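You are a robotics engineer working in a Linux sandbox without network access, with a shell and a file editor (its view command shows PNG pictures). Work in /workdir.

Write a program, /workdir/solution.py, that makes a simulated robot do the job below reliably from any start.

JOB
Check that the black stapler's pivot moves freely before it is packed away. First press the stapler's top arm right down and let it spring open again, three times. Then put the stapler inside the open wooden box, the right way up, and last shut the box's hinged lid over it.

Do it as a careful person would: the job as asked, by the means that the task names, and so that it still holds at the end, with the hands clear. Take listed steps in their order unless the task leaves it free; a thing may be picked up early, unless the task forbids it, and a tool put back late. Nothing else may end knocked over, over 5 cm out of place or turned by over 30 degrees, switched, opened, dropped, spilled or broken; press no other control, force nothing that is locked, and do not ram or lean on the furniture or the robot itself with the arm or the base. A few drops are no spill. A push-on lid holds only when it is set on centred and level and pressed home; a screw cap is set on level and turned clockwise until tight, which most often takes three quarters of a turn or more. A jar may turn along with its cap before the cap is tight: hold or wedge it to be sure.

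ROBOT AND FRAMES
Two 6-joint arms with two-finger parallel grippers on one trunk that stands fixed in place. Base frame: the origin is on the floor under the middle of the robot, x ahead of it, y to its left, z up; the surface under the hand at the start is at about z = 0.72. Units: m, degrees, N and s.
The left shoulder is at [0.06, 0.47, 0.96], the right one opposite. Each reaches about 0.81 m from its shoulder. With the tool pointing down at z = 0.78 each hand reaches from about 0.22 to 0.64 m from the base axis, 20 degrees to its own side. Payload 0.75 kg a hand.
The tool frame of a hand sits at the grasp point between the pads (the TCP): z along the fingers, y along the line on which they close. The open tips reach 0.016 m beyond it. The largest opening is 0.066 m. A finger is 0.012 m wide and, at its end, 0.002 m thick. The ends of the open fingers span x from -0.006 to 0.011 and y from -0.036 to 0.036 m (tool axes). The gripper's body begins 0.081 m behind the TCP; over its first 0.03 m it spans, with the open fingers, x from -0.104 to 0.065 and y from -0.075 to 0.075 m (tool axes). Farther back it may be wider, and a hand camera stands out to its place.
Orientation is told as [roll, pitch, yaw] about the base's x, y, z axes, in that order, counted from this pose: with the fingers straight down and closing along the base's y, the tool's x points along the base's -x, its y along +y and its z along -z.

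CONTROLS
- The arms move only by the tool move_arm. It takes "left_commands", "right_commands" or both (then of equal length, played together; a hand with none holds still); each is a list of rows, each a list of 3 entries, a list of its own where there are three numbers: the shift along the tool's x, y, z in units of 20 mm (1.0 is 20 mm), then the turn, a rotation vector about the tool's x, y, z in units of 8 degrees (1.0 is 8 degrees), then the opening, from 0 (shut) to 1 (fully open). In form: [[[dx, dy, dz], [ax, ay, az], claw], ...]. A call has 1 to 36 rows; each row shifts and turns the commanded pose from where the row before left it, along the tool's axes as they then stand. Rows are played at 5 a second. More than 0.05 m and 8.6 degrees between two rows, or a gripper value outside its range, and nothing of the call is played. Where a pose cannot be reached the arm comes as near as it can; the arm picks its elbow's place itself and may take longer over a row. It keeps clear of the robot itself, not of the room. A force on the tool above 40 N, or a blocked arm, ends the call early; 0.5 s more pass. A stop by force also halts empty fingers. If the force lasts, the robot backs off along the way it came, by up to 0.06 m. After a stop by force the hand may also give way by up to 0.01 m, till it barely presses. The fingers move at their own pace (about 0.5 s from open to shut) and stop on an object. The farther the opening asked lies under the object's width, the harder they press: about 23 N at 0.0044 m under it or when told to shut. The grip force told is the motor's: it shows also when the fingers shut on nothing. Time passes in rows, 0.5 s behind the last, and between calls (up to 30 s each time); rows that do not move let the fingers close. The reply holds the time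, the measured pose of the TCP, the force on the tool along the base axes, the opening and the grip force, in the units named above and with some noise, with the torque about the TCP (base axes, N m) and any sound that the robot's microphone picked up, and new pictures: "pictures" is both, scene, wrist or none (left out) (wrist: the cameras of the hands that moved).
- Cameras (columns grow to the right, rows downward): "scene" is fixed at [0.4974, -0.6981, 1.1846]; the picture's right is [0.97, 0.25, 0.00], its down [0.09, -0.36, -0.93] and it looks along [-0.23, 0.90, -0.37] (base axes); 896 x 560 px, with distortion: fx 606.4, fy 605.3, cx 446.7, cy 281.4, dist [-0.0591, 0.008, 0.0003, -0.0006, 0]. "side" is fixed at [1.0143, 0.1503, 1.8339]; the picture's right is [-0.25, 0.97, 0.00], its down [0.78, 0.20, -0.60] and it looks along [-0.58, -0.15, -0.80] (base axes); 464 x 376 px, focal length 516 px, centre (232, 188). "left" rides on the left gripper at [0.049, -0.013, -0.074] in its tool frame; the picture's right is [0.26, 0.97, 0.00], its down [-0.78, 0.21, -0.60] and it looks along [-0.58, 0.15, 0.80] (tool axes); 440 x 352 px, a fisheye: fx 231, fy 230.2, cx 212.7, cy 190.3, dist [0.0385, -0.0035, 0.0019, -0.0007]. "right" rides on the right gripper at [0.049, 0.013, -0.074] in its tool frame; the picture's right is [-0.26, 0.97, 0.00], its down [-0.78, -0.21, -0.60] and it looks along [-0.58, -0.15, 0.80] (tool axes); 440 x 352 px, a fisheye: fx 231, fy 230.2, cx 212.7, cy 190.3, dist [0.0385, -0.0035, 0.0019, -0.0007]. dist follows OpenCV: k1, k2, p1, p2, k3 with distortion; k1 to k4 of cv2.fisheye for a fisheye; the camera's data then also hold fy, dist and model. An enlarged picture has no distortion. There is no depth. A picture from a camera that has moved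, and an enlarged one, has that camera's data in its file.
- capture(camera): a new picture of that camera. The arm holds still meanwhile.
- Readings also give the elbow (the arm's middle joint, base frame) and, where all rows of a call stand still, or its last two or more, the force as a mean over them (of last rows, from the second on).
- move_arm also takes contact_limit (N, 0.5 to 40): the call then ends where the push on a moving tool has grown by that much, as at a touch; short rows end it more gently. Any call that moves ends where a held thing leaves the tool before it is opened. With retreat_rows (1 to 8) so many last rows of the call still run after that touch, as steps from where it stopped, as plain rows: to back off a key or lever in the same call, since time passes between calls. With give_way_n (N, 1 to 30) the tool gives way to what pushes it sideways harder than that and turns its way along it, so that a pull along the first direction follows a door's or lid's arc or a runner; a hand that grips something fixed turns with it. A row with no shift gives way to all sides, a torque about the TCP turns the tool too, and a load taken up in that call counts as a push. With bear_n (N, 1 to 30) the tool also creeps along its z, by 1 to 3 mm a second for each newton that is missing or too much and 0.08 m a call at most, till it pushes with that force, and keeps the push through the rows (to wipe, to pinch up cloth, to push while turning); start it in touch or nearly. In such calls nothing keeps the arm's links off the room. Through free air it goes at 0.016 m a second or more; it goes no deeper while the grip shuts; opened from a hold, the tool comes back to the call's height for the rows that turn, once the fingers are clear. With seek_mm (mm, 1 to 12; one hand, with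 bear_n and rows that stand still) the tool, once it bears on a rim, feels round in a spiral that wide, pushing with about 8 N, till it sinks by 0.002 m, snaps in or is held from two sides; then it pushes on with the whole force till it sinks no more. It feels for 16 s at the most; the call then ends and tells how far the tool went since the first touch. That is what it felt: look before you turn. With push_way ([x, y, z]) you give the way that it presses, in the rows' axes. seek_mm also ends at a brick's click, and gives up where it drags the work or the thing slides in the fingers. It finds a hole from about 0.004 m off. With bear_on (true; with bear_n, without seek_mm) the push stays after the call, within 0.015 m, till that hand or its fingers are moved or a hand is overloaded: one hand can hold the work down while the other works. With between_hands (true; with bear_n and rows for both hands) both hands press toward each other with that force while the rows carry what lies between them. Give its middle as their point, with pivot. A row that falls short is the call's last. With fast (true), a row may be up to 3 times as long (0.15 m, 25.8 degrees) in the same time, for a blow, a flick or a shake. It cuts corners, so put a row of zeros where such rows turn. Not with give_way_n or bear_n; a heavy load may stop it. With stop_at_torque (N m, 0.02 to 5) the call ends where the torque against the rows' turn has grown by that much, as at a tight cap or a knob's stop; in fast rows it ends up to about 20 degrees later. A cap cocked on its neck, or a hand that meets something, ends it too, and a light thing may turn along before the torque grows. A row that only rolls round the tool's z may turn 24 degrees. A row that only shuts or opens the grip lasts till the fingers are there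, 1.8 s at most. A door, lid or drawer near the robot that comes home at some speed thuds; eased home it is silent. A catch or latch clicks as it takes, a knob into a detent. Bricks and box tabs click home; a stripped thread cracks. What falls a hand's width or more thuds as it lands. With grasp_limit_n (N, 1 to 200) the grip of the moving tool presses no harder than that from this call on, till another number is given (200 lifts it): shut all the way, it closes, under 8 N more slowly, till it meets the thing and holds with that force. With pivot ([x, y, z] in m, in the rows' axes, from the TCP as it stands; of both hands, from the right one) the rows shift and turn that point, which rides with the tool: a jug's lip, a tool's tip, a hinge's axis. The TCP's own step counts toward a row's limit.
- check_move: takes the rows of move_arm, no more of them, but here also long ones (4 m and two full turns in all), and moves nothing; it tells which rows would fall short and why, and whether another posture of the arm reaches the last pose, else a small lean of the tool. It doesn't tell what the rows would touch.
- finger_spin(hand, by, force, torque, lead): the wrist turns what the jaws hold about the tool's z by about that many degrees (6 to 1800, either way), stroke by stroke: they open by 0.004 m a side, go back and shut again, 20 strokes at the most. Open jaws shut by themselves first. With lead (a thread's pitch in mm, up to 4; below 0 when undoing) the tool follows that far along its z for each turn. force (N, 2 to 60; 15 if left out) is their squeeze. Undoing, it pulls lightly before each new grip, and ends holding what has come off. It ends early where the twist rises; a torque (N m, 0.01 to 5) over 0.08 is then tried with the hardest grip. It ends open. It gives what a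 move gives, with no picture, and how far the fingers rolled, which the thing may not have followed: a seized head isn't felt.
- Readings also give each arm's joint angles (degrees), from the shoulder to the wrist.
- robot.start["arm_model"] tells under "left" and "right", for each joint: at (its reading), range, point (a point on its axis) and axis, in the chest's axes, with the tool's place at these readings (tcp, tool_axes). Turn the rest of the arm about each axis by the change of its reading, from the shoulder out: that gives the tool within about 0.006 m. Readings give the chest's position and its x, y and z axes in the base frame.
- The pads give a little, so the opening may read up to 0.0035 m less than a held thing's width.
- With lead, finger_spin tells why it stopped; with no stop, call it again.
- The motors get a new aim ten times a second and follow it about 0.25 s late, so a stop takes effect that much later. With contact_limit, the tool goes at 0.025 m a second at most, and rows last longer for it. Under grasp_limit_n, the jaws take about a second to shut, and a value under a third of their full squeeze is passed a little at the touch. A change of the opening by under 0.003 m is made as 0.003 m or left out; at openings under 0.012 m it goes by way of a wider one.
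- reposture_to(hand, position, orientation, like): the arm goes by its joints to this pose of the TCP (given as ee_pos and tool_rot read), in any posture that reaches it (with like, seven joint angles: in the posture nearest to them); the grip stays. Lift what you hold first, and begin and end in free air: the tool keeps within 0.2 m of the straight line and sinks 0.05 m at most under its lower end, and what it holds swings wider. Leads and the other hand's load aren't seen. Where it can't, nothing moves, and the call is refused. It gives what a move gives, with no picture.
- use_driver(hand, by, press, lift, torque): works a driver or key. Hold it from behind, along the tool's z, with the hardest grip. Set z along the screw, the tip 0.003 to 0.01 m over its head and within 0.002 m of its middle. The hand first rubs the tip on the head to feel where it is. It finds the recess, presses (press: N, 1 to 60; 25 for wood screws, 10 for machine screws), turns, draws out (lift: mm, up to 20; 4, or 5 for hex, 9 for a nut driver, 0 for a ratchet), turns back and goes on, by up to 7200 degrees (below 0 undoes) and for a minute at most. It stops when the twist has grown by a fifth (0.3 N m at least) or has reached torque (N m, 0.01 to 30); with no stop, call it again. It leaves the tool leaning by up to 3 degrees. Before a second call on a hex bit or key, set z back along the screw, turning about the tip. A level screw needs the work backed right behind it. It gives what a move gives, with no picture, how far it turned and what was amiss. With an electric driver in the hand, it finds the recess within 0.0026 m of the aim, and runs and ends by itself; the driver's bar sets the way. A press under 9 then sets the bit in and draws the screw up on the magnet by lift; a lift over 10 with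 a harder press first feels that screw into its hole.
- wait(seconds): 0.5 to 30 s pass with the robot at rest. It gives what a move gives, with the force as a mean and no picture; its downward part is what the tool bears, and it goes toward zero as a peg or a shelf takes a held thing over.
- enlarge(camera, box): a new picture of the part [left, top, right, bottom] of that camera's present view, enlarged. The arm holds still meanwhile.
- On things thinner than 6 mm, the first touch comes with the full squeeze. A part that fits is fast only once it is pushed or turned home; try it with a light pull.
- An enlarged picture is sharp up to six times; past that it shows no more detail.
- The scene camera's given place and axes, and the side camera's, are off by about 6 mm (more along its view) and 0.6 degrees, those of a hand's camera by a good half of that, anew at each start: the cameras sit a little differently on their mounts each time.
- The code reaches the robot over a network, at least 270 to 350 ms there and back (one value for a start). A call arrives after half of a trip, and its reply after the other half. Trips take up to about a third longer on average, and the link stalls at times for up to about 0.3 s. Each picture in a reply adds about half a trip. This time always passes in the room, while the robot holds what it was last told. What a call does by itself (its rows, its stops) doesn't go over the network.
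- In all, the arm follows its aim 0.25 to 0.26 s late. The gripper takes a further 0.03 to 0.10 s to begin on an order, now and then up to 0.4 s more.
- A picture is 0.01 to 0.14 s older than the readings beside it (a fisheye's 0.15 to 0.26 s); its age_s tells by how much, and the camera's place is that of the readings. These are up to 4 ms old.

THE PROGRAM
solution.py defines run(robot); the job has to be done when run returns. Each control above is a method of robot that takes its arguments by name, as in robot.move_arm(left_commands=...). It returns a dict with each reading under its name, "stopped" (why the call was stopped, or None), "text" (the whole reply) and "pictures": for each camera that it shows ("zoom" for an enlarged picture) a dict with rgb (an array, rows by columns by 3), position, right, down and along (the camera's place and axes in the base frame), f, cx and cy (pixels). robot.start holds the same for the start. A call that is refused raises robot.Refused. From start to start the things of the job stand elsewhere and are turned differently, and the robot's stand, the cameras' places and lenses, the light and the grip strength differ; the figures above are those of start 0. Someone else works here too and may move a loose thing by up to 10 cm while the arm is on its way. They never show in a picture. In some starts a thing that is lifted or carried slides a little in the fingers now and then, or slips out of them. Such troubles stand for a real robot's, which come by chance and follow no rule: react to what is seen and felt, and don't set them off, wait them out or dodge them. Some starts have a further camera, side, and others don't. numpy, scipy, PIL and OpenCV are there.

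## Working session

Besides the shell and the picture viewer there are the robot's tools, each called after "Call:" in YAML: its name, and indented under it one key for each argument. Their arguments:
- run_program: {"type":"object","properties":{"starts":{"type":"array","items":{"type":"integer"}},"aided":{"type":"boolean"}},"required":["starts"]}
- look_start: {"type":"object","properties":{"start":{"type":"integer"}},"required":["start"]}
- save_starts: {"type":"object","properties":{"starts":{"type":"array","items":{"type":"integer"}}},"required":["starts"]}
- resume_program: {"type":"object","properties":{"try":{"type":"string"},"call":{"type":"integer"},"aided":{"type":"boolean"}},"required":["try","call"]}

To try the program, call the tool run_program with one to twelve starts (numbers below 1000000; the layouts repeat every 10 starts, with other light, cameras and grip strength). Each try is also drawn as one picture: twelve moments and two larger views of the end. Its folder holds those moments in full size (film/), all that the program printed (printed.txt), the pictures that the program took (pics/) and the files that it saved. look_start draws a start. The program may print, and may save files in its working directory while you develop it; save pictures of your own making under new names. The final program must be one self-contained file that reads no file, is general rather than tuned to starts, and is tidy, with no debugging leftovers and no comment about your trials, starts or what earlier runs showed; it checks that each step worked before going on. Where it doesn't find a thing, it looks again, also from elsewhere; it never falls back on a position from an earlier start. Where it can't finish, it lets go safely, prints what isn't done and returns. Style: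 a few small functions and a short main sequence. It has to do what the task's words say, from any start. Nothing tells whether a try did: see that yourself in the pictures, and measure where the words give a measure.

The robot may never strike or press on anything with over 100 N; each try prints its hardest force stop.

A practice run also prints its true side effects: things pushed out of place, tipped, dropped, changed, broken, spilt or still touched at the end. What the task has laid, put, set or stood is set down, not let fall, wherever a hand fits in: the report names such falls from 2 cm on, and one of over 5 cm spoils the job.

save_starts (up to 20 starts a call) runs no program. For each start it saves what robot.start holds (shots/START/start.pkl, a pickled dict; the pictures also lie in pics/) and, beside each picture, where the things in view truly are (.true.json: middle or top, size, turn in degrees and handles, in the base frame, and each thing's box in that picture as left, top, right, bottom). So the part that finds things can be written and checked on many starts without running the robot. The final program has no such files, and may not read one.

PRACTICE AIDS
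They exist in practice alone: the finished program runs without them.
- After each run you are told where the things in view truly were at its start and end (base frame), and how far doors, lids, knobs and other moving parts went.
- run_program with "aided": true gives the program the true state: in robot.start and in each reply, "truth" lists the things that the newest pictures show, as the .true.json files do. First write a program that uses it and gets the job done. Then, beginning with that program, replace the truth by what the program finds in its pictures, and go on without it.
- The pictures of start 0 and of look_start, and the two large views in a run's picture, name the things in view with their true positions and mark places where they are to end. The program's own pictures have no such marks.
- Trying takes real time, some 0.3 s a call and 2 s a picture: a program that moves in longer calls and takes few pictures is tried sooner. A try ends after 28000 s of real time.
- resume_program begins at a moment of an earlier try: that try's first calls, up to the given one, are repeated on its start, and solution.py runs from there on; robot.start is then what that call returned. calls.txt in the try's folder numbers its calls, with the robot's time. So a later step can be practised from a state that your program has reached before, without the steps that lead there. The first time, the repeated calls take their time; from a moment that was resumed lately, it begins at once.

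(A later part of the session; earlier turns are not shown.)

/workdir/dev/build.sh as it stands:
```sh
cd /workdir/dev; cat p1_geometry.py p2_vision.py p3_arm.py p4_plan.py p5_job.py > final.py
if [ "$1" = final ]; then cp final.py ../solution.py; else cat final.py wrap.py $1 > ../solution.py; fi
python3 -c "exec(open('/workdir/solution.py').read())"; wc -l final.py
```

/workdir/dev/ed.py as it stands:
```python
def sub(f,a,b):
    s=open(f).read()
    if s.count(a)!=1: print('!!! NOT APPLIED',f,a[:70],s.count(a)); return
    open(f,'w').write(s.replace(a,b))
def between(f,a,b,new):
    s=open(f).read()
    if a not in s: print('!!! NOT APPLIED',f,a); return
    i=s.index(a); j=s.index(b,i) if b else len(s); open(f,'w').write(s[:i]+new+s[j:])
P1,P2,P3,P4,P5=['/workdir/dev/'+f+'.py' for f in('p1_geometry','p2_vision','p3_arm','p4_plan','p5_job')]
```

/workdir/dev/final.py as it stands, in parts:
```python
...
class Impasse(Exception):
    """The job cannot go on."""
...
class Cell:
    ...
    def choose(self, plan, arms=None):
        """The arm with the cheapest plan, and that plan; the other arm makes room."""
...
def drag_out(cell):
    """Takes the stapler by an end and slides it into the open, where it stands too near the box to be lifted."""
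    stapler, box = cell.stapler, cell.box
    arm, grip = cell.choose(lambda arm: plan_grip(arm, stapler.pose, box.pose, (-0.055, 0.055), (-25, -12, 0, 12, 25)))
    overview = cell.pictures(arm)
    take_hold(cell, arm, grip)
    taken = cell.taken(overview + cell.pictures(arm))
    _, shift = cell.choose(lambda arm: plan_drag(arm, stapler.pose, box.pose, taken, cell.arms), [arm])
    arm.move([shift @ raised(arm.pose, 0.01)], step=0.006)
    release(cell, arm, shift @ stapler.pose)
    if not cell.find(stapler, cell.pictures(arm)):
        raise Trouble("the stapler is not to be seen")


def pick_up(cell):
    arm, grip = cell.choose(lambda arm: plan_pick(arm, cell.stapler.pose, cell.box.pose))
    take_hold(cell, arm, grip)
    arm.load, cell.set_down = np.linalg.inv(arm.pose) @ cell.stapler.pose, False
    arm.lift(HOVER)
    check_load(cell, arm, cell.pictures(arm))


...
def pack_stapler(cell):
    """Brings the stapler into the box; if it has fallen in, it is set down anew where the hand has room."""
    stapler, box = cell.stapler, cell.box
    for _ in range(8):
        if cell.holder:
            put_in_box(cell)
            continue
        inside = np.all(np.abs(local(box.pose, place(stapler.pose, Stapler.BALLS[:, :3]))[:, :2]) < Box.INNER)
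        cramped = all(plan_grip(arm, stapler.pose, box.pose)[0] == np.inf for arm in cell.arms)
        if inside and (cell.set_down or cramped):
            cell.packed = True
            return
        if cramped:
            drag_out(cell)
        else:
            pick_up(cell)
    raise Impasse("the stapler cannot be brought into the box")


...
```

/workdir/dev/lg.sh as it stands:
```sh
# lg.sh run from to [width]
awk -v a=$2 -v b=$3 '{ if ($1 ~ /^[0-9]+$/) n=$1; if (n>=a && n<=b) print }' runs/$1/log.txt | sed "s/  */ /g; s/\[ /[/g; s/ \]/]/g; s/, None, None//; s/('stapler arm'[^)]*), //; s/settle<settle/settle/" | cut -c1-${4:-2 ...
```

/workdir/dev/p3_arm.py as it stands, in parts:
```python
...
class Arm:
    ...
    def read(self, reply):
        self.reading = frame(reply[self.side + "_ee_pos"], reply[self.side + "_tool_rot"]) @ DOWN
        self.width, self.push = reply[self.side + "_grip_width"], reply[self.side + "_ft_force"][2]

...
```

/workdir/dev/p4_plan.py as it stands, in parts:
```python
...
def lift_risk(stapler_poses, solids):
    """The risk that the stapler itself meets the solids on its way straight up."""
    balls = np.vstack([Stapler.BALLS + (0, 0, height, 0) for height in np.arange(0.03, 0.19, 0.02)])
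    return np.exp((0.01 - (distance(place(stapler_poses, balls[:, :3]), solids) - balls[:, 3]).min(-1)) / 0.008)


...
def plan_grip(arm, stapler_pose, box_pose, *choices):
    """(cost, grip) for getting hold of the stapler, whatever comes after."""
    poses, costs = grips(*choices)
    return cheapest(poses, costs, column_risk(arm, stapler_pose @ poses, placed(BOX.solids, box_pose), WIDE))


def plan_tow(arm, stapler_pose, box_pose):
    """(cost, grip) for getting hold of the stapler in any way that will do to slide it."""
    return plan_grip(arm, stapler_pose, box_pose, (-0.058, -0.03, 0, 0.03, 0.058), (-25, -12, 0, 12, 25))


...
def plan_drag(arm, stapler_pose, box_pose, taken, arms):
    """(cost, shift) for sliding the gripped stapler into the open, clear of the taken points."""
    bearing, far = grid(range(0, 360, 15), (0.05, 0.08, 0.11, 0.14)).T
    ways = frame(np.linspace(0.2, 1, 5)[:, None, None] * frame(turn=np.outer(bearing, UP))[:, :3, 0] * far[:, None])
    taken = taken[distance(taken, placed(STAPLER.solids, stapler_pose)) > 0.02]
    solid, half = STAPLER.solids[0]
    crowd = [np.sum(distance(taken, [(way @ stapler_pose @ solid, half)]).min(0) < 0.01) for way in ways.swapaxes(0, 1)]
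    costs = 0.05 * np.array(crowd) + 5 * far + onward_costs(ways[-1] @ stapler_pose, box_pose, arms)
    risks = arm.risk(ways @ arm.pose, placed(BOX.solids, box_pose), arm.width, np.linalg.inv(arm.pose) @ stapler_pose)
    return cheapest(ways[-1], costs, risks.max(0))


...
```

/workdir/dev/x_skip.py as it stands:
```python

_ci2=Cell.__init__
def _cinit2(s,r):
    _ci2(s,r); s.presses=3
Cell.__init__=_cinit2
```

```bash
cd /workdir; python3 - <<'E'
exec(open('dev/ed.py').read())
sub(P5,'''    """Takes the stapler by an end and slides it into the open, where it stands too near the box to be lifted."""
    stapler, box = cell.stapler, cell.box
    arm, grip = cell.choose(lambda arm: plan_grip(arm, stapler.pose, box.pose, (-0.055, 0.055), (-25, -12, 0, 12, 25)))
''','''    """Slides the stapler into the open, where it stands too near the box to be lifted."""
    stapler, box = cell.stapler, cell.box
    arm, grip = cell.choose(lambda arm: plan_tow(arm, stapler.pose, box.pose))
''')
between(P5,"        cramped = all(","    raise Impasse(\"the stapler cannot",'''        gripping, towing = (min(plan(arm, stapler.pose, box.pose)[0] for arm in cell.arms)
                            for plan in (plan_grip, plan_tow))
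        if inside and (cell.set_down or gripping == np.inf):
            cell.packed = True
            return
        if not inside and gripping + lift_risk(stapler.pose, box.solids) > towing + 0.8:
            drag_out(cell)
        else:
            pick_up(cell)
''')
sub(P4,"(-0.058, -0.03, 0, 0.03, 0.058)","(-0.056, -0.03, 0, 0.03, 0.056)")
E
cat dev/x_squeeze.py; cat dev/x_squeeze.py dev/x_skip.py > dev/x.py; sh dev/build.sh x.py; sed -n 100,112p runs/018_start50/calls.txt | cut -c1-120
```

```text
_gr=Arm.grip
def _grip(s,op):
    if op==LET_GO and s.opening==0:
        r=s.robot.capture(camera=s.side); t=r.get('truth'); t=t.get('things',t) if isinstance(t,dict) else t
        _log('SQUEEZE',[(x.get('now'),x.get('tilt'),x.get('foot_top_z')) for x in t or [] if 'stapler' in x['name']])
    _gr(s,op)
Arm.grip=_grip
1158 final.py
100 139.2 s move_arm
101 140.3 s move_arm
102 141.3 s move_arm
103 142.5 s move_arm
104 144.8 s move_arm
105 146.7 s move_arm
106 147.0 s capture
107 147.6 s capture
108 148.2 s capture
109 156.9 s move_arm
110 165.2 s move_arm
111 166.2 s move_arm
112 166.6 s capture
```

Call:
resume_program:
  try: "018_start50"
  call: 106
  aided: true

```text
start 50: the program ran to its end; ended at 361 s after 126 calls; force stops 0; side effects: none; picture: runs/019_start50/film.png
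truly, at the start (base frame, m): stapler arm middle [0.323, 0.076, 0.761], turned to -0.0 degrees (shut 0.0, open 9.0); stapler middle [0.322, 0.076, 0.736], turned 26.0 degrees; block box top [0.52, -0.011, 0.726], turned -67.0 degrees; block box lid middle [0.485, 0.073, 0.858], turned to 104.0 degrees (shut 0.0, open 104.0); eraser middle [0.432, 0.291, 0.726], turned -135.0 degrees; block box middle [0.52, -0.011, 0.754], turned -67.0 degrees; USB cable connector middle [0.487, -0.336, 0.723], turned -135.0 degrees; USB cable connector middle [0.563, -0.328, 0.723], turned 45.0 degrees
truly, at the end (base frame, m): stapler arm middle [0.52, -0.013, 0.767], turned to -0.0 degrees (shut 0.0, open 9.0); stapler middle [0.519, -0.014, 0.742], turned 38.0 degrees; block box lid middle [0.521, -0.013, 0.792], turned to -0.0 degrees (shut 0.0, open 104.0); eraser middle [0.432, 0.291, 0.726], turned -135.0 degrees; USB cable connector middle [0.487, -0.336, 0.723], turned -135.0 degrees; USB cable connector middle [0.563, -0.328, 0.723], turned 45.0 degrees; USB cable middle [0.566, -0.339, 0.722]
truly, parts that move: stapler arm turns from 0 (shut) to 9 (open) degrees: -0 at the start, -0 to 9 on the way, -0 at the end; block box lid turns from 0 (shut) to 104 (open) degrees: 104 at the start, -0 to 104 on the way, -0 at the end
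```

```bash
cd /workdir; grep -v "settle at\|feel<" runs/019_start50/log.txt | sed "s/  */ /g; s/\[ /[/g; s/ \]/]/g; s/, None, None//; s/('stapler arm'[^)]*), //" | cut -c1-190 | head -90
```

```text
 1 t=153 l travel<park at [0.3017 0.2828 1.059] lag [1.7 0.8 -1. 0.3 0.6 -0.4] F [10.5, -9.0, 5.5] w 0.0658 span 0.429 
 2 SEE box [0.5256 -0.0138 0.72 0. 0. -67.2] [0.68] [290] ev 110 others [(31, 150)]
 2 SEE stapler [0.3949 0.0466 0.72 -0. -0. 15.1] [0.71] [85] ev 34 others []
 2 SEE stapler [0.3948 0.0471 0.72 -0. 0. 15.2] [0.71] [85] ev 34 others [(7, 183)]
 truth [('stapler', [0.389, 0.043, 0.736], 14.0, 0)]
 5 t=169 l travel<hover at [0.3411 0.0313 0.8625] lag [0.3 -1.1 5.8 -0.6 -0.2 0.2] F [0.8, -2.7, 4.7] w 0.0658 span 0.511 
 truth [('stapler', [0.389, 0.043, 0.736], 14.0, 0), ('block box', [0.52, -0.011, 0.754], -67.0, 0)]
 7 SEE stapler [0.3941 0.049 0.72 -0. 0. 15.5] [0.71 0.71] [84 124] ev 84 others [] [-3.4 -1.1 1.8 0.5 0.1 0. -6.4]
 settled [0.6 -0.4 -0.1 -0.1 0. 0.2]
 truth [('stapler', [0.389, 0.043, 0.736], 14.0, 0), ('block box', [0.52, -0.011, 0.754], -67.0, 0)]
 13 SEE stapler [0.3929 0.0482 0.72 -0. 0. 15.2] [0.67 0.71] [74 103] ev 69 others [] [-3.1 -1.8 2. 0.5 0.3 0.1 -4.7]
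 14 t=179 l grip<_grip at [0.341 0.0348 0.8138] lag [1.8 0.2 4.4 -0.8 -0.4 0.1] F [1.5, -3.8, 5.4] w 0.0578 span 0.51 
 settled [0.8 -0.6 0.7 -0.2 -0.4 0.4]
 19 t=185 l grip<_grip at [0.3391 0.0332 0.7713] lag [0.9 -1.5 6.5 -0.7 -0.5 0.1] F [1.7, -5.0, 6.0] w 0.0333 span 0.51 
 truth [('stapler', [0.389, 0.042, 0.736], 15.0, 1), ('block box', [0.52, -0.011, 0.754], -67.0, 0)]
 21 SEE stapler [0.3923 0.0478 0.72 0. 0. 16.] [0.64 0.65] [55 66] ev 41 others [] [-3.1 -2.8 1.8 1.1 0.5 0.2 -3.5]
 truth [('stapler', [0.389, 0.042, 0.736], 15.0, 1), ('block box', [0.52, -0.011, 0.754], -67.0, 0)]
 24 t=196 l drag_out<pack_stapler at [0.3364 0.1747 0.7733] lag [-2.8 0.8 -8. 0.8 0.8 -0.2] F [7.5, -14.0, -8.9] w 0.0333 span 0.391 
 truth [('stapler', [0.387, 0.183, 0.736], 14.0, 1), ('block box', [0.52, -0.011, 0.754], -67.0, 0)]
SQUEEZE [(-0.0), (None, 1, [0.72, 0.753])]
 26 t=198 l grip<_grip at [0.3373 0.1765 0.7735] lag [-1.9 2.6 -7.8 0.8 0.7 -0.2] F [7.0, -11.6, -7.1] w 0.0452 span 0.39 
 27 t=201 l lift<release at [0.3347 0.1807 0.8701] lag [-2.5 4.2 -10.5 1.1 0.9 -0.1] F [-0.1, 0.8, -8.9] w 0.0452 span 0.402 
 28 t=202 l grip<_grip at [0.3354 0.1803 0.8712] lag [-1.8 3.8 -9.4 1.1 0.9 0.] F [1.0, -1.8, -7.3] w 0.066 span 0.403 
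 truth [('stapler', [0.387, 0.183, 0.736], 14.0, 0), ('block box', [0.52, -0.011, 0.754], -67.0, 0)]
 30 SEE stapler [0.3899 0.1895 0.72 -0. -0. 15.1] [0.73 0.78] [65 122] ev 85 others [] [-2.6 -0.6 2. 1. 0.7 0.2 -5.8]
 31 t=206 l travel<hover at [0.3913 0.188 0.858] lag [1.5 -1.4 8. -0.6 -0.5 0.] F [2.0, -2.6, 4.4] w 0.066 span 0.429 
 truth [('stapler', [0.387, 0.183, 0.736], 14.0, 0), ('block box', [0.52, -0.011, 0.754], -67.0, 0)]
 33 SEE stapler [0.3869 0.1868 0.72 -0. -0. 15.8] [0.73 0.78] [65 125] ev 87 others [] [-0.4 0. 1.9 1. 1.4 0.3 -4.3]
 settled [-0.2 -1. 1.1 -0.1 -0.2 -0.2]
 truth [('stapler', [0.387, 0.183, 0.736], 14.0, 0), ('block box', [0.52, -0.011, 0.754], -67.0, 0)]
 39 SEE stapler [0.3878 0.1872 0.72 -0. -0. 15.6] [0.73 0.79] [63 125] ev 88 others [] [0.3 -1.2 1.5 1.3 1.7 0.3 -3.7]
 40 t=215 l grip<_grip at [0.3863 0.1875 0.809] lag [1. -1.9 6.7 -0.6 -0.2 -0.1] F [-2.8, 2.0, 4.5] w 0.058 span 0.417 
 settled [0.5 -1.7 -0.2 -0.4 -0.1 0.2]
 46 t=223 l grip<_grip at [0.3879 0.1862 0.7641] lag [3.2 -3.5 6.8 -0.9 -0.6 0.1] F [0.8, 0.1, 4.7] w 0.0337 span 0.42 
 truth [('stapler', [0.387, 0.183, 0.737], 14.0, 5), ('block box', [0.52, -0.011, 0.754], -67.0, 0)]
 48 SEE stapler [0.3892 0.1876 0.72 0. -0. 16.9] [0.69 0.76] [50 78] ev 53 others [] [2.8 -1.9 1.4 1.5 1.8 0.4 -4.6]
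 49 t=227 l lift<pick_up at [0.3839 0.1913 0.8556] lag [-4.1 4.9 -15.7 1.7 1.8 -0.1] F [-0.4, 0.2, -10.6] w 0.0337 span 0.434 
 truth [('stapler', [0.384, 0.19, 0.829], 14.0, 7), ('block box', [0.52, -0.011, 0.754], -67.0, 0)]
 51 SEE stapler [0.3834 0.1943 0.8129 3.6 -0.7 16.4] [0.57 0.65] [51 83] ev 42 others [] [1.7 -1.3 1.6 1.5 2.1 0.4 -4.6]
 truth [('stapler', [0.384, 0.19, 0.83], 14.0, 7), ('block box', [0.52, -0.011, 0.754], -67.0, 0)]
 54 t=238 l travel<put_on_table at [0.2911 0.1198 0.8531] lag [0.6 -0.4 5.2 -0.4 0. -0.] F [0.3, -3.3, 3.1] w 0.0331 span 0.437 
 truth [('stapler', [0.288, 0.116, 0.825], 56.0, 5), ('block box', [0.52, -0.011, 0.754], -67.0, 0)]
 56 SEE stapler [0.2874 0.1205 0.8114 3.8 0.4 57.4] [0.67 0.64] [76 78] ev 53 others [] [3. -0.7 4.1 0.5 2.2 0.4 -4.3]
 settled [1.7 0.7 2.5 0.5 0.3 -0.1]
 settled [-0.4 0.6 0.4 0.2 0.2 0.3]
 truth [('stapler', [0.288, 0.118, 0.736], 59.0, 1), ('block box', [0.52, -0.011, 0.754], -67.0, 0)]
SQUEEZE [(0.4), (None, 1, [0.72, 0.753])]
 70 t=256 l grip<_grip at [0.2911 0.1205 0.7608] lag [0.1 0.3 4.2 -0.2 -0. -0.1] F [-5.3, 6.5, 4.2] w 0.0452 span 0.417 
 71 t=259 l lift<release at [0.2886 0.1266 0.8553] lag [-2.6 6.2 -12.6 1.7 0.8 0.] F [0.1, 1.4, -10.2] w 0.0452 span 0.43 
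 72 t=261 l grip<_grip at [0.2887 0.1258 0.8573] lag [-2.5 5.4 -10.6 1.4 0.8 0.1] F [3.7, -6.7, -5.5] w 0.066 span 0.43 
 73 t=268 l travel<park at [0.3013 0.2813 1.0585] lag [1.2 -0.6 -1.7 0.3 0.7 -0.6] F [9.8, -9.0, 6.5] w 0.066 span 0.432 
 74 t=273 r travel<hover at [0.2916 0.1158 0.8486] lag [1.6 -4.2 -1.4 -0.6 0.3 -0.7] F [-6.5, -20.9, 1.3] w 0.066 span 0.553 
 truth [('stapler', [0.287, 0.118, 0.736], 59.0, 0), ('block box', [0.52, -0.011, 0.754], -67.0, 0)]
 76 SEE stapler [0.2895 0.1244 0.72 -0. 0. 58.7] [0.74 0.67] [107 56] ev 68 others [] [0. -1.5 -0.5 0.4 -0.7 -0.1 0.]
 settled [1. 1. 1. 0.1 -0.1 -0.2]
 truth [('stapler', [0.287, 0.118, 0.736], 59.0, 0), ('block box', [0.52, -0.011, 0.754], -67.0, 0)]
 81 SEE stapler [0.2893 0.124 0.72 -0. 0. 58.8] [0.73 0.65] [97 79] ev 69 others [] [1.3 -1.2 -1.4 0.2 -0.8 -0. 0.7]
 82 t=282 r grip<_grip at [0.2896 0.1249 0.8092] lag [3.4 0.3 1. -0. -0.3 -0.3] F [-0.4, -2.6, 3.7] w 0.058 span 0.561 
 settled [1.4 0.6 0.8 0.2 -0.2 0.]
 87 t=289 r grip<_grip at [0.2899 0.1247 0.7654] lag [3.2 1.1 1.5 0. -0.4 0.] F [2.3, 5.4, 5.9] w 0.0348 span 0.558 
 truth [('stapler', [0.289, 0.116, 0.736], 59.0, 1), ('block box', [0.52, -0.011, 0.754], -67.0, 0)]
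 89 SEE stapler [0.2882 0.1207 0.72 0. -0. 58.8] [0.7 0.57] [74 66] ev 47 others [] [1.7 0.6 -0.9 0.2 -1.3 0. 1.8]
 90 t=293 r lift<pick_up at [0.2883 0.1172 0.8357] lag [-2.1 -7.4 -36.7 -3.4 1.2 -0.] F [-0.7, -1.1, -10.2] w 0.0348 span 0.565 
 truth [('stapler', [0.286, 0.108, 0.807], 59.0, 1), ('block box', [0.52, -0.011, 0.754], -67.0, 0)]
 92 SEE stapler [0.2855 0.1123 0.7905 0.3 0.8 59.4] [0.68 0.7] [80 65] ev 56 others [] [1.1 -0.1 -1.5 0.1 -1.5 0.1 1.1]
 93 t=302 r travel<hover at [0.5217 -0.0174 0.8543] lag [-3.6 -3.4 -9.8 -0.7 1. -0.] F [-17.6, -18.2, -0.4] w 0.0348 span 0.561 
 truth [('stapler', [0.52, -0.022, 0.814], 38.0, 5), ('block box', [0.52, -0.011, 0.754], -67.0, 0)]
 95 SEE box [0.5208 -0.0098 0.72 0. 0. -67.2] [0.79 0.57] [203 12] ev 102 others [] [1.1 -0.1 -1.5 0.1 -1.5 0.1 1.1]
 95 SEE stapler [0.5211 -0.0179 0.7988 0.8 -4.3 38.2] [0.57 0.62] [86 63] ev 43 others [] [0.4 0.2 -1.3 0.2 -1.4 0. 1.5]
 settled [-0.2 -0.8 -3.3 -0.4 0.2 -0.1]
 settled [0.2 0.6 0.1 0.2 0. -0.1]
 truth [('stapler', [0.519, -0.014, 0.747], 38.0, 4), ('block box', [0.52, -0.011, 0.754], -67.0, 0)]
SQUEEZE [(3.4), (None, 4, [0.726, 0.768])]
112 t=325 r grip<_grip at [0.5192 -0.0088 0.7845] lag [0.5 0.8 0.3 0.3 0.2 -0.2] F [0.2, 0.5, -0.6] w 0.0449 span 0.552 
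113 t=328 r lift<release at [0.5149 -0.014 0.8606] lag [-4.2 -5.2 -30.9 -1.9 2. -0.5] F [-1.7, -1.8, -6.9] w 0.0449 span 0.559 
114 t=329 r grip<_grip at [0.5146 -0.0135 0.8614] lag [-4.5 -4.7 -30.1 -1.8 1.9 -0.] F [0.2, 2.1, -8.1] w 0.0659 span 0.559 
 truth [('stapler', [0.519, -0.014, 0.742], 38.0, 0), ('block box', [0.52, -0.011, 0.754], -67.0, 0)]
116 SEE box [0.5163 -0.0106 0.72 0. 0. -66.7] [0.76 0.63] [247 102] ev 145 others [] [-0.8 -0.1 -1.2 0.5 -3.5 0.1 -4.8]
116 SEE stapler [0.5178 -0.0148 0.7265 -0. 0. 38.1] [0.5 0.43] [54 74] ev 20 others [] [-0.8 -0.1 -1.2 0.5 -3.5 0.1 -4.8]
117 t=337 r travel<hover at [0.4192 0.0456 0.9626] lag [2.7 -2.5 -3.2 -0.2 0.3 -0.2] F [-11.5, -22.4, -5.5] w 0.0659 span 0.566 
 truth [('stapler', [0.519, -0.014, 0.742], 38.0, 0), ('block box', [0.52, -0.011, 0.754], -67.0, 0)]
119 SEE box [0.5224 -0.0096 0.72 0. 0. -67.1] [0.75 0.7] [277 223] ev 213 others [] [-1.8 0.4 -0.4 1.5 -3.5 -0.4 -1.]
 settled [-0.8 -1.2 -1.3 -0.3 0.2 -0.2]
121 t=348 r shut_lid<attempt at [0.4873 -0.0558 0.8571] lag [2.1 1.5 1.6 0.3 -0.4 -0.3] F [2.4, 3.3, 3.7] w 0.0642 span 0.471 
 settled [1.3 0.5 1. -0.2 0.3 0.2]
 !! heard: thud
123 t=353 r shut_lid<attempt at [0.4992 -0.1049 0.823] lag [-1.4 -1.1 -14.3 -0.1 1.1 -0.7] F [10.1, 6.5, -6.2] w 0.0641 span 0.457 
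124 t=355 r lift<shut_lid at [0.4961 -0.1094 0.8803] lag [-3.2 -4.3 -24.8 -0.9 2.1 -0.7] F [-1.7, -0.8, -7.6] w 0.0641 span 0.457 
125 t=360 r travel<park at [0.3007 -0.2806 1.0534] lag [0.6 1.4 -6.7 -0.3 1. -0.2] F [10.0, 7.3, 5.5] w 0.0641 span 0.426 
126 SEE box [0.5234 -0.0123 0.72 0. 0. -67.5] [0.82] [89] ev 46 others []
```

View /workdir/runs/019_start50/film.png

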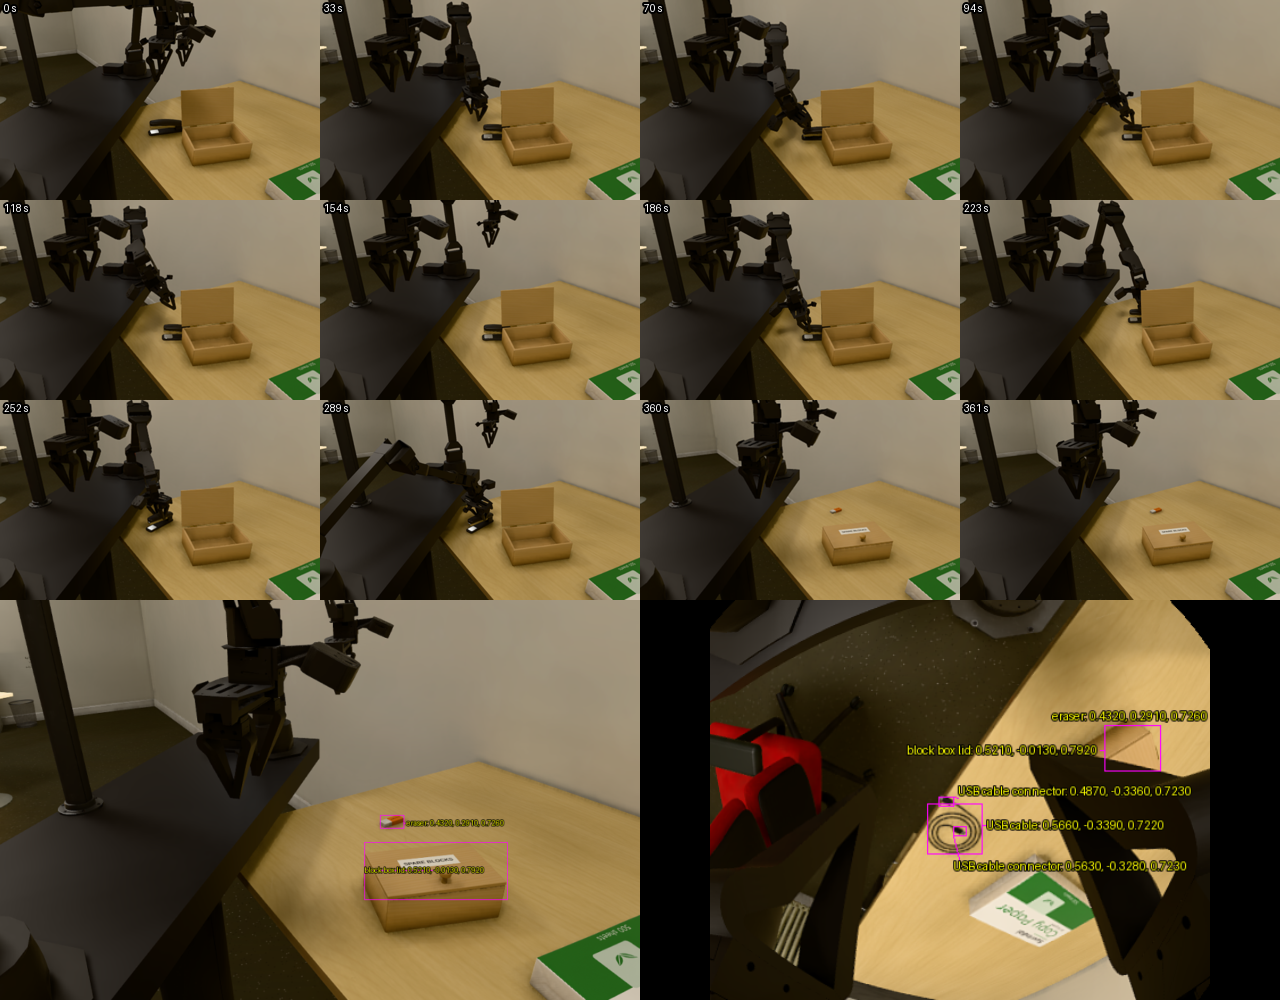

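```bash
cd /workdir; sh dev/build.sh x_squeeze.py; cat > dev/sum.sh <<'E'
# sum.sh RUN : short digest of each try of a run
for d in runs/$1_start*; do echo "$d: $(grep -c . $d/log.txt) lines; $(grep -o 'drag_out<\|travel<put_on_table\|travel<view' $d/log.txt | sort | uniq -c | tr '\n' ' ') $(grep 'PRINT\|Traceback' $d/log.txt | sed 's/PRINT //' | tr '\n' '|' | cut -c1-400) $(grep SQUEEZE $d/log.txt | sed 's/, (None.*//; s/SQUEEZE \[/sq/' | tr '\n' ' ') $(grep '^mem' $d/log.txt)"; done
E
sh dev/sum.sh 018
```

```text
1158 final.py
runs/018_start36: 151 lines;   sq(0.1, None, None)  mem 202 cpu 33
runs/018_start40: 195 lines;  test_pivot: the stapler's arm was not felt to go right down| sq(-0.0, None, None)  mem 210 cpu 36
runs/018_start43: 145 lines;   sq(-0.0, None, None)  mem 212 cpu 29
runs/018_start46: 155 lines;   sq(0.2, None, None)  mem 204 cpu 30
runs/018_start50: 217 lines;       1 travel<put_on_table       6 travel<view  test_pivot: the stapler is not where it was|pack_stapler: the right hand met something|pack_stapler: the right hand met something|pack_stapler: the box is not to be seen|pack_stapler: the box is not to be found|Not done: put it in the box; shut the lid| sq(1.5, None, None)  mem 456 cpu 118
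runs/018_start56: 155 lines;   sq(2.0, None, None)  mem 203 cpu 30
```

Call:
run_program:
  starts: [60,41,42,44,45,47]
  aided: true

```text
start 60: the program ran to its end; ended at 233 s after 155 calls; force stops 0; side effects: none; picture: runs/020_start60/film.png
truly, at the start (base frame, m): stapler arm middle [0.323, 0.076, 0.761], turned to -0.0 degrees (shut 0.0, open 9.0); stapler middle [0.322, 0.076, 0.736], turned 26.0 degrees; block box top [0.52, -0.011, 0.726], turned -67.0 degrees; block box lid middle [0.485, 0.073, 0.858], turned to 104.0 degrees (shut 0.0, open 104.0); eraser middle [0.432, 0.291, 0.726], turned -135.0 degrees; block box middle [0.52, -0.011, 0.754], turned -67.0 degrees
truly, at the end (base frame, m): stapler arm middle [0.528, -0.021, 0.767], turned to -0.0 degrees (shut 0.0, open 9.0); stapler middle [0.527, -0.022, 0.742], turned 31.0 degrees; block box top [0.52, -0.011, 0.726], turned -67.0 degrees; block box lid middle [0.521, -0.013, 0.792], turned to -0.0 degrees (shut 0.0, open 104.0); eraser middle [0.432, 0.291, 0.726], turned -135.0 degrees; USB cable connector middle [0.487, -0.336, 0.723], turned -135.0 degrees; USB cable connector middle [0.563, -0.328, 0.723], turned 45.0 degrees; USB cable middle [0.566, -0.339, 0.722]
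truly, parts that move: stapler arm turns from 0 (shut) to 9 (open) degrees: -0 at the start, -0 to 9 on the way, -0 at the end; block box lid turns from 0 (shut) to 104 (open) degrees: 104 at the start, -0 to 104 on the way, -0 at the end

start 41: the program ran to its end; ended at 211 s after 142 calls; force stops 0; side effects: none; picture: runs/020_start41/film.png
truly, at the start (base frame, m): stapler arm middle [0.288, 0.262, 0.761], turned to -0.0 degrees (shut 0.0, open 9.0); stapler middle [0.286, 0.261, 0.736], turned 29.0 degrees; block box top [0.489, 0.098, 0.726], turned 178.0 degrees; block box lid middle [0.581, 0.095, 0.858], turned to 104.0 degrees (shut 0.0, open 104.0); block box middle [0.489, 0.098, 0.754], turned 178.0 degrees; eraser middle [0.352, 0.426, 0.726], turned -135.0 degrees
truly, at the end (base frame, m): stapler arm middle [0.476, 0.1, 0.767], turned to -0.0 degrees (shut 0.0, open 9.0); stapler middle [0.476, 0.099, 0.742], turned 87.0 degrees; block box top [0.489, 0.098, 0.726], turned 178.0 degrees; block box lid middle [0.487, 0.098, 0.792], turned to -0.0 degrees (shut 0.0, open 104.0); eraser middle [0.352, 0.426, 0.726], turned -135.0 degrees; block box middle [0.489, 0.098, 0.754], turned 178.0 degrees
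truly, parts that move: stapler arm turns from 0 (shut) to 9 (open) degrees: -0 at the start, -0 to 9 on the way, -0 at the end; block box lid turns from 0 (shut) to 104 (open) degrees: 104 at the start, -0 to 104 on the way, -0 at the end

start 42: the program ran to its end; ended at 217 s after 158 calls; force stops 0; side effects: none; picture: runs/020_start42/film.png
truly, at the start (base frame, m): stapler arm middle [0.274, -0.085, 0.761], turned to -0.0 degrees (shut 0.0, open 9.0); stapler middle [0.275, -0.085, 0.736], turned -166.0 degrees; block box top [0.291, -0.251, 0.726], turned 178.0 degrees; block box lid middle [0.383, -0.254, 0.858], turned to 104.0 degrees (shut 0.0, open 104.0); block box middle [0.291, -0.251, 0.754], turned 178.0 degrees; eraser middle [0.55, -0.018, 0.726], turned 180.0 degrees; USB cable connector middle [0.165, -0.58, 0.723], turned 0.0 degrees; USB cable middle [0.16, -0.59, 0.722]; ream of paper middle [0.47, -0.68, 0.746], turned 170.0 degrees
truly, at the end (base frame, m): stapler arm middle [0.299, -0.241, 0.767], turned to -0.0 degrees (shut 0.0, open 9.0); stapler middle [0.3, -0.239, 0.742], turned -92.0 degrees; block box top [0.292, -0.252, 0.726], turned 178.0 degrees; block box lid middle [0.29, -0.252, 0.792], turned to -0.0 degrees (shut 0.0, open 104.0); block box middle [0.292, -0.252, 0.754], turned 178.0 degrees; USB cable connector middle [0.165, -0.58, 0.723], turned 0.0 degrees
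truly, parts that move: stapler arm turns from 0 (shut) to 9 (open) degrees: -0 at the start, -0 to 9 on the way, -0 at the end; block box lid turns from 0 (shut) to 104 (open) degrees: 104 at the start, -0 to 104 on the way, -0 at the end

start 44: the program ran to its end; ended at 254 s after 180 calls; force stops 0; side effects: none; picture: runs/020_start44/film.png
truly, at the start (base frame, m): stapler arm middle [0.246, 0.247, 0.761], turned to -0.0 degrees (shut 0.0, open 9.0); stapler middle [0.247, 0.248, 0.736], turned -147.0 degrees; block box top [0.468, 0.04, 0.726], turned -109.0 degrees; block box lid middle [0.498, 0.127, 0.858], turned to 104.0 degrees (shut 0.0, open 104.0); block box middle [0.468, 0.04, 0.754], turned -109.0 degrees; eraser middle [0.447, 0.376, 0.726], turned -135.0 degrees; USB cable connector middle [0.452, -0.301, 0.723], turned -135.0 degrees; USB cable connector middle [0.528, -0.293, 0.723], turned 45.0 degrees; USB cable middle [0.53, -0.304, 0.722]
truly, at the end (base frame, m): stapler arm middle [0.469, 0.042, 0.767], turned to -0.0 degrees (shut 0.0, open 9.0); stapler middle [0.468, 0.042, 0.742], turned -4.0 degrees; block box top [0.468, 0.04, 0.726], turned -109.0 degrees; block box lid middle [0.468, 0.038, 0.792], turned to -0.0 degrees (shut 0.0, open 104.0); eraser middle [0.447, 0.376, 0.726], turned -135.0 degrees; USB cable connector middle [0.452, -0.301, 0.723], turned -135.0 degrees; USB cable connector middle [0.528, -0.293, 0.723], turned 45.0 degrees; USB cable middle [0.53, -0.304, 0.722]
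truly, parts that move: stapler arm turns from 0 (shut) to 9 (open) degrees: -0 at the start, -0 to 9 on the way, -0 at the end; block box lid turns from 0 (shut) to 104 (open) degrees: 104 at the start, -0 to 104 on the way, -0 at the end
test_pivot: the stapler's arm was not felt to go right down

start 45: the program ran to its end; ended at 253 s after 159 calls; force stops 0; side effects: none; picture: runs/020_start45/film.png
truly, at the start (base frame, m): stapler arm middle [0.316, 0.185, 0.761], turned to -0.0 degrees (shut 0.0, open 9.0); stapler middle [0.317, 0.186, 0.736], turned -137.0 degrees; block box top [0.482, -0.061, 0.726], turned -117.0 degrees; block box lid middle [0.524, 0.021, 0.858], turned to 104.0 degrees (shut 0.0, open 104.0); block box middle [0.482, -0.061, 0.754], turned -117.0 degrees; eraser middle [0.441, 0.229, 0.726], turned -135.0 degrees
truly, at the end (base frame, m): stapler arm middle [0.483, -0.056, 0.767], turned to -0.0 degrees (shut 0.0, open 9.0); stapler middle [0.482, -0.056, 0.742], turned -11.0 degrees; block box top [0.482, -0.059, 0.726], turned -118.0 degrees; block box lid middle [0.481, -0.061, 0.792], turned to -0.0 degrees (shut 0.0, open 104.0); eraser middle [0.441, 0.229, 0.726], turned -135.0 degrees; block box middle [0.482, -0.059, 0.754], turned -118.0 degrees
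truly, parts that move: stapler arm turns from 0 (shut) to 9 (open) degrees: -0 at the start, -0 to 9 on the way, -0 at the end; block box lid turns from 0 (shut) to 104 (open) degrees: 104 at the start, -0 to 104 on the way, -0 at the end
test_pivot: the stapler is not where it was

start 47: the program ran to its end; ended at 216 s after 144 calls; force stops 0; side effects: none; picture: runs/020_start47/film.png
truly, at the start (base frame, m): stapler arm middle [0.367, 0.123, 0.761], turned to -0.0 degrees (shut 0.0, open 9.0); stapler middle [0.368, 0.124, 0.736], turned -148.0 degrees; block box top [0.438, -0.034, 0.726], turned -139.0 degrees; block box lid middle [0.507, 0.027, 0.858], turned to 104.0 degrees (shut 0.0, open 104.0); eraser middle [0.363, 0.293, 0.726], turned -135.0 degrees; block box middle [0.438, -0.034, 0.754], turned -139.0 degrees; USB cable connector middle [0.452, -0.301, 0.723], turned -135.0 degrees
truly, at the end (base frame, m): stapler arm middle [0.439, -0.038, 0.767], turned to -0.0 degrees (shut 0.0, open 9.0); stapler middle [0.44, -0.039, 0.742], turned 138.0 degrees; block box top [0.44, -0.033, 0.726], turned -139.0 degrees; block box lid middle [0.439, -0.034, 0.792], turned to -0.0 degrees (shut 0.0, open 104.0); eraser middle [0.363, 0.293, 0.726], turned -135.0 degrees; USB cable connector middle [0.452, -0.301, 0.723], turned -135.0 degrees; USB cable connector middle [0.528, -0.293, 0.723], turned 45.0 degrees; USB cable middle [0.53, -0.304, 0.722]; block box middle [0.44, -0.033, 0.754], turned -139.0 degrees
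truly, parts that move: stapler arm turns from 0 (shut) to 9 (open) degrees: -0 at the start, -0 to 9 on the way, -0 at the end; block box lid turns from 0 (shut) to 104 (open) degrees: 104 at the start, -0 to 104 on the way, -0 at the end
```

```bash
cd /workdir; sh dev/sum.sh 020; sh dev/lg.sh 020_start44 0 50 170
```

```text
runs/020_start41: 147 lines;   sq(3.1, None, None)  mem 200 cpu 39
runs/020_start42: 162 lines;   sq(-0.0, None, None)  mem 212 cpu 42
runs/020_start44: 186 lines;  test_pivot: the stapler's arm was not felt to go right down| sq(0.0, None, None)  mem 212 cpu 39
runs/020_start45: 164 lines;  test_pivot: the stapler is not where it was| sq(1.0, None, None)  mem 222 cpu 51
runs/020_start47: 148 lines;   sq(-0.0, None, None)  mem 247 cpu 42
runs/020_start60: 159 lines;   sq(0.2, None, None)  mem 204 cpu 36
 1 t=2 l travel<park at [0.3013 0.3989 1.0586] lag [1.3 -0.6 -1.4 0.3 0.8 -0.1] F [12.2, -4.7, 4.8] w 0.0659 span 0.392 
 2 t=5 r travel<park at [0.3006 -0.2809 1.0587] lag [0.6 1.1 -1.3 0.1 0.5 -0.] F [10.9, 9.1, 5.6] w 0.0659 span 0.428 
 4 SEE box [0.4674 0.0415 0.72 0. 0. -108.8] [0.72 0.67] [196 264] ev 177 others []
 4 SEE stapler [0.2467 0.2469 0.72 0. -0. -148.4] [0.6 0.72] [97 50] ev 50 others []
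 4 SEE stapler [0.2469 0.2468 0.72 0. -0. -148.4] [0.6 0.71] [97 51] ev 50 others [(14, 152)]
 5 t=26 l travel<hover at [0.2904 0.2718 0.8854] lag [3.1 0.1 5.4 -0.2 -0.7 -0.1] F [1.7, 0.3, 5.3] w 0.0659 span 0.337 
 truth [('stapler', [0.247, 0.248, 0.736], -147.0, 0), ('block box', [0.468, 0.04, 0.754], -109.0, 0)]
 8 SEE stapler [0.2479 0.2472 0.72 -0. 0. -147.8] [0.6 0.7 0.73] [97 52 113] ev 97 others [] [1.6 -1.7 -0.4 -0.5 -2.3 0.3 -8.7]
 9 t=29 l settle at [0.2867 0.2722 0.87] lag [1.8 -0.3 3.1 -0.4 -0.4 0.] F [-5.3, 4.4, 3.5] w 0.0659 span 0.336 
 10 t=30 l settle at [0.2892 0.2718 0.8591] lag [3. -1.1 5.3 -0.4 -0.5 0.3] F [0.6, -0.9, 6.6] w 0.0659 span 0.334 
 11 t=32 l settle at [0.2889 0.2725 0.8455] lag [4. -1.1 4.7 -0.3 -0.7 0.3] F [1.0, -1.3, 6.8] w 0.0659 span 0.33 
 12 t=33 l settle at [0.288 0.2727 0.8323] lag [4. -1. 4.6 -0.2 -0.9 0.3] F [2.6, 0.3, 6.5] w 0.0659 span 0.327 
 13 t=34 l settle at [0.2878 0.2725 0.8195] lag [3.9 -1.1 4.8 -0.2 -1.1 0.1] F [0.6, 0.0, 6.4] w 0.0659 span 0.324 
 14 t=35 l settle at [0.2874 0.2713 0.8113] lag [3.4 -2.3 5.2 -0.2 -0.7 -0.2] F [-0.2, -1.5, 6.2] w 0.0659 span 0.324 
 settled [-0.7 -1.2 0.3 -0. 0.4 -0.4]
 truth [('stapler', [0.247, 0.248, 0.736], -147.0, 0), ('block box', [0.468, 0.04, 0.754], -109.0, 0)]
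 17 SEE stapler [0.2489 0.2479 0.72 0. 0. -147.8] [0.64 0.64 0.77] [85 40 95] ev 87 others [] [0.9 -1.9 -0.5 -0.3 -2.8 0.4 -7.1]
 18 t=38 l grip<_grip at [0.2861 0.2717 0.8095] lag [2.6 -1.6 3.4 -0. -0.5 -0.2] F [-3.0, 2.3, 4.2] w 0.0097 span 0.324 
 19 t=39 l settle at [0.2901 0.2728 0.8041] lag [3.7 -2. 4.6 -0.2 -1. -0.1] F [1.6, -1.4, 6.4] w 0.0097 span 0.322 
 settled [1.1 -0.3 1.2 -0.2 -0.5 0.]
 20 t=40 l feel<press_once at [0.2881 0.2736 0.7998] lag [2.9 -1.5 3.9 -0.2 -0.9 -0.3] F [-4.5, 1.4, 4.3] w 0.0097 span 0.322 
 21 t=41 l feel<press_once at [0.2874 0.2741 0.7964] lag [2.2 -1. 4. -0.1 -0.5 -0.2] F [-3.4, 1.5, 6.5] w 0.0097 span 0.322 
 22 t=42 l feel<press_once at [0.2883 0.2736 0.7929] lag [3.1 -1.5 4. -0.2 -0.6 -0.3] F [-2.6, 0.4, 6.5] w 0.0097 span 0.322 
 23 t=43 l feel<press_once at [0.2888 0.2732 0.7898] lag [3.5 -1.9 4.4 -0.2 -0.7 -0.2] F [-0.4, 0.2, 7.3] w 0.0097 span 0.322 
 24 t=44 l feel<press_once at [0.2891 0.2733 0.7864] lag [3.8 -1.8 4.5 -0.2 -0.7 -0.2] F [0.2, -1.0, 6.5] w 0.0097 span 0.322 
 25 t=45 l feel<press_once at [0.289 0.2732 0.7835] lag [3.7 -1.9 5.1 -0.3 -0.7 -0.2] F [0.6, -1.7, 6.2] w 0.0097 span 0.322 
 26 t=46 l feel<press_once at [0.2894 0.2732 0.7801] lag [4.1 -1.9 5.2 -0.3 -0.7 -0.2] F [0.2, -1.2, 5.6] w 0.0097 span 0.322 
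 27 t=47 l feel<press_once at [0.2892 0.2733 0.7759] lag [4. -1.8 4.5 -0.2 -0.7 -0.3] F [0.0, -0.6, 6.6] w 0.0097 span 0.322 
 28 t=48 l feel<press_once at [0.289 0.2735 0.7726] lag [3.8 -1.6 4.7 -0.1 -0.6 -0.1] F [-0.9, 0.7, 6.5] w 0.0097 span 0.322 
 29 t=49 l feel<press_once at [0.2898 0.2734 0.7692] lag [4.6 -1.7 4.8 -0.3 -0.8 -0.3] F [0.6, -0.7, 6.9] w 0.0097 span 0.322 
 30 t=50 l feel<press_once at [0.2892 0.2738 0.7659] lag [4. -1.3 5. -0.2 -0.7 -0.3] F [-0.9, -0.8, 6.0] w 0.0097 span 0.321 
 31 t=51 l feel<press_once at [0.2895 0.2736 0.7619] lag [4.3 -1.5 4.5 -0.3 -0.8 -0.3] F [0.9, -1.1, 6.8] w 0.0097 span 0.321 
 32 t=52 l feel<press_once at [0.2888 0.2737 0.7582] lag [3.5 -1.4 4.3 -0.2 -0.7 -0.2] F [-1.5, 0.6, 6.5] w 0.0097 span 0.321 
 33 t=54 l lift<press_once at [0.2863 0.2764 0.8122] lag [-2.4 2.6 -7.9 0.8 1.2 -0.2] F [0.0, -0.1, -10.7] w 0.0097 span 0.326 
PRINT test_pivot: the stapler's arm was not felt to go right down
 34 t=56 l grip<_grip at [0.2866 0.2763 0.8134] lag [-2.1 2.5 -6.7 0.7 1.2 -0.2] F [-1.1, 0.5, -0.8] w 0.0446 span 0.326 
 35 t=58 l lift<withdraw at [0.2851 0.2783 0.8841] lag [-1.4 2. -7.8 1.1 1. 0.] F [0.9, -0.4, -10.1] w 0.0446 span 0.347 
 36 t=61 l travel<park at [0.3028 0.2803 1.057] lag [2.8 -1.7 -2.9 0.7 0.9 0.4] F [12.1, -9.3, 5.0] w 0.0446 span 0.436 
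 38 SEE box [0.4662 0.0416 0.72 -0. 0. -108.8] [0.73 0.7] [196 242] ev 180 others []
 38 SEE stapler [0.2456 0.1795 0.72 -0. -0. -135.9] [0.65 0.69] [80 52] ev 35 others []
 38 SEE stapler [0.2484 0.1785 0.72 0. -0. -134.5] [0.67 0.7] [82 54] ev 52 others [(18, 151)]
 39 t=67 l travel<hover at [0.2861 0.2125 0.8866] lag [4. -0.3 6.7 -0.3 -0.6 -0.2] F [0.9, -0.4, 5.9] w 0.0659 span 0.369 
 truth [('stapler', [0.252, 0.176, 0.736], -133.0, 0), ('block box', [0.468, 0.04, 0.754], -109.0, 0)]
 42 SEE stapler [0.253 0.1792 0.72 -0. -0. -133.6] [0.68 0.69 0.74] [78 56 91] ev 91 others [] [0.6 -2. -0.5 -0.9 -3.2 0.4 -8.1]
 43 t=70 l settle at [0.2852 0.2126 0.873] lag [3.1 -1.7 6.1 -0.4 -0.7 -0.5] F [0.2, -1.3, 5.7] w 0.0659 span 0.366 
 44 t=72 l settle at [0.2862 0.2136 0.86] lag [3.3 -2.1 6.3 -0.1 -0.7 -0.4] F [0.4, -1.5, 5.9] w 0.0659 span 0.363 
 45 t=73 l settle at [0.2857 0.214 0.8462] lag [2.9 -2.1 5.5 0.1 -0.6 -0.2] F [0.3, -1.5, 6.4] w 0.0659 span 0.359 
 46 t=74 l settle at [0.2863 0.2137 0.834] lag [3.1 -2.4 6.3 -0.1 -0.4 -0.2] F [0.3, -1.6, 6.7] w 0.0659 span 0.356 
 47 t=75 l settle at [0.2867 0.2149 0.8208] lag [3.7 -1.5 6.2 -0.1 -0.7 -0.] F [1.9, -1.7, 6.7] w 0.0659 span 0.352 
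 48 t=76 l settle at [0.2871 0.2142 0.8106] lag [4.7 -1.3 5.8 -0.2 -0.9 0.1] F [2.2, -1.2, 6.6] w 0.0659 span 0.351 
 settled [1. 0.2 -0.4 -0.1 -0.2 0.2]
 truth [('stapler', [0.252, 0.176, 0.736], -133.0, 0), ('block box', [0.468, 0.04, 0.754], -109.0, 0)]
```

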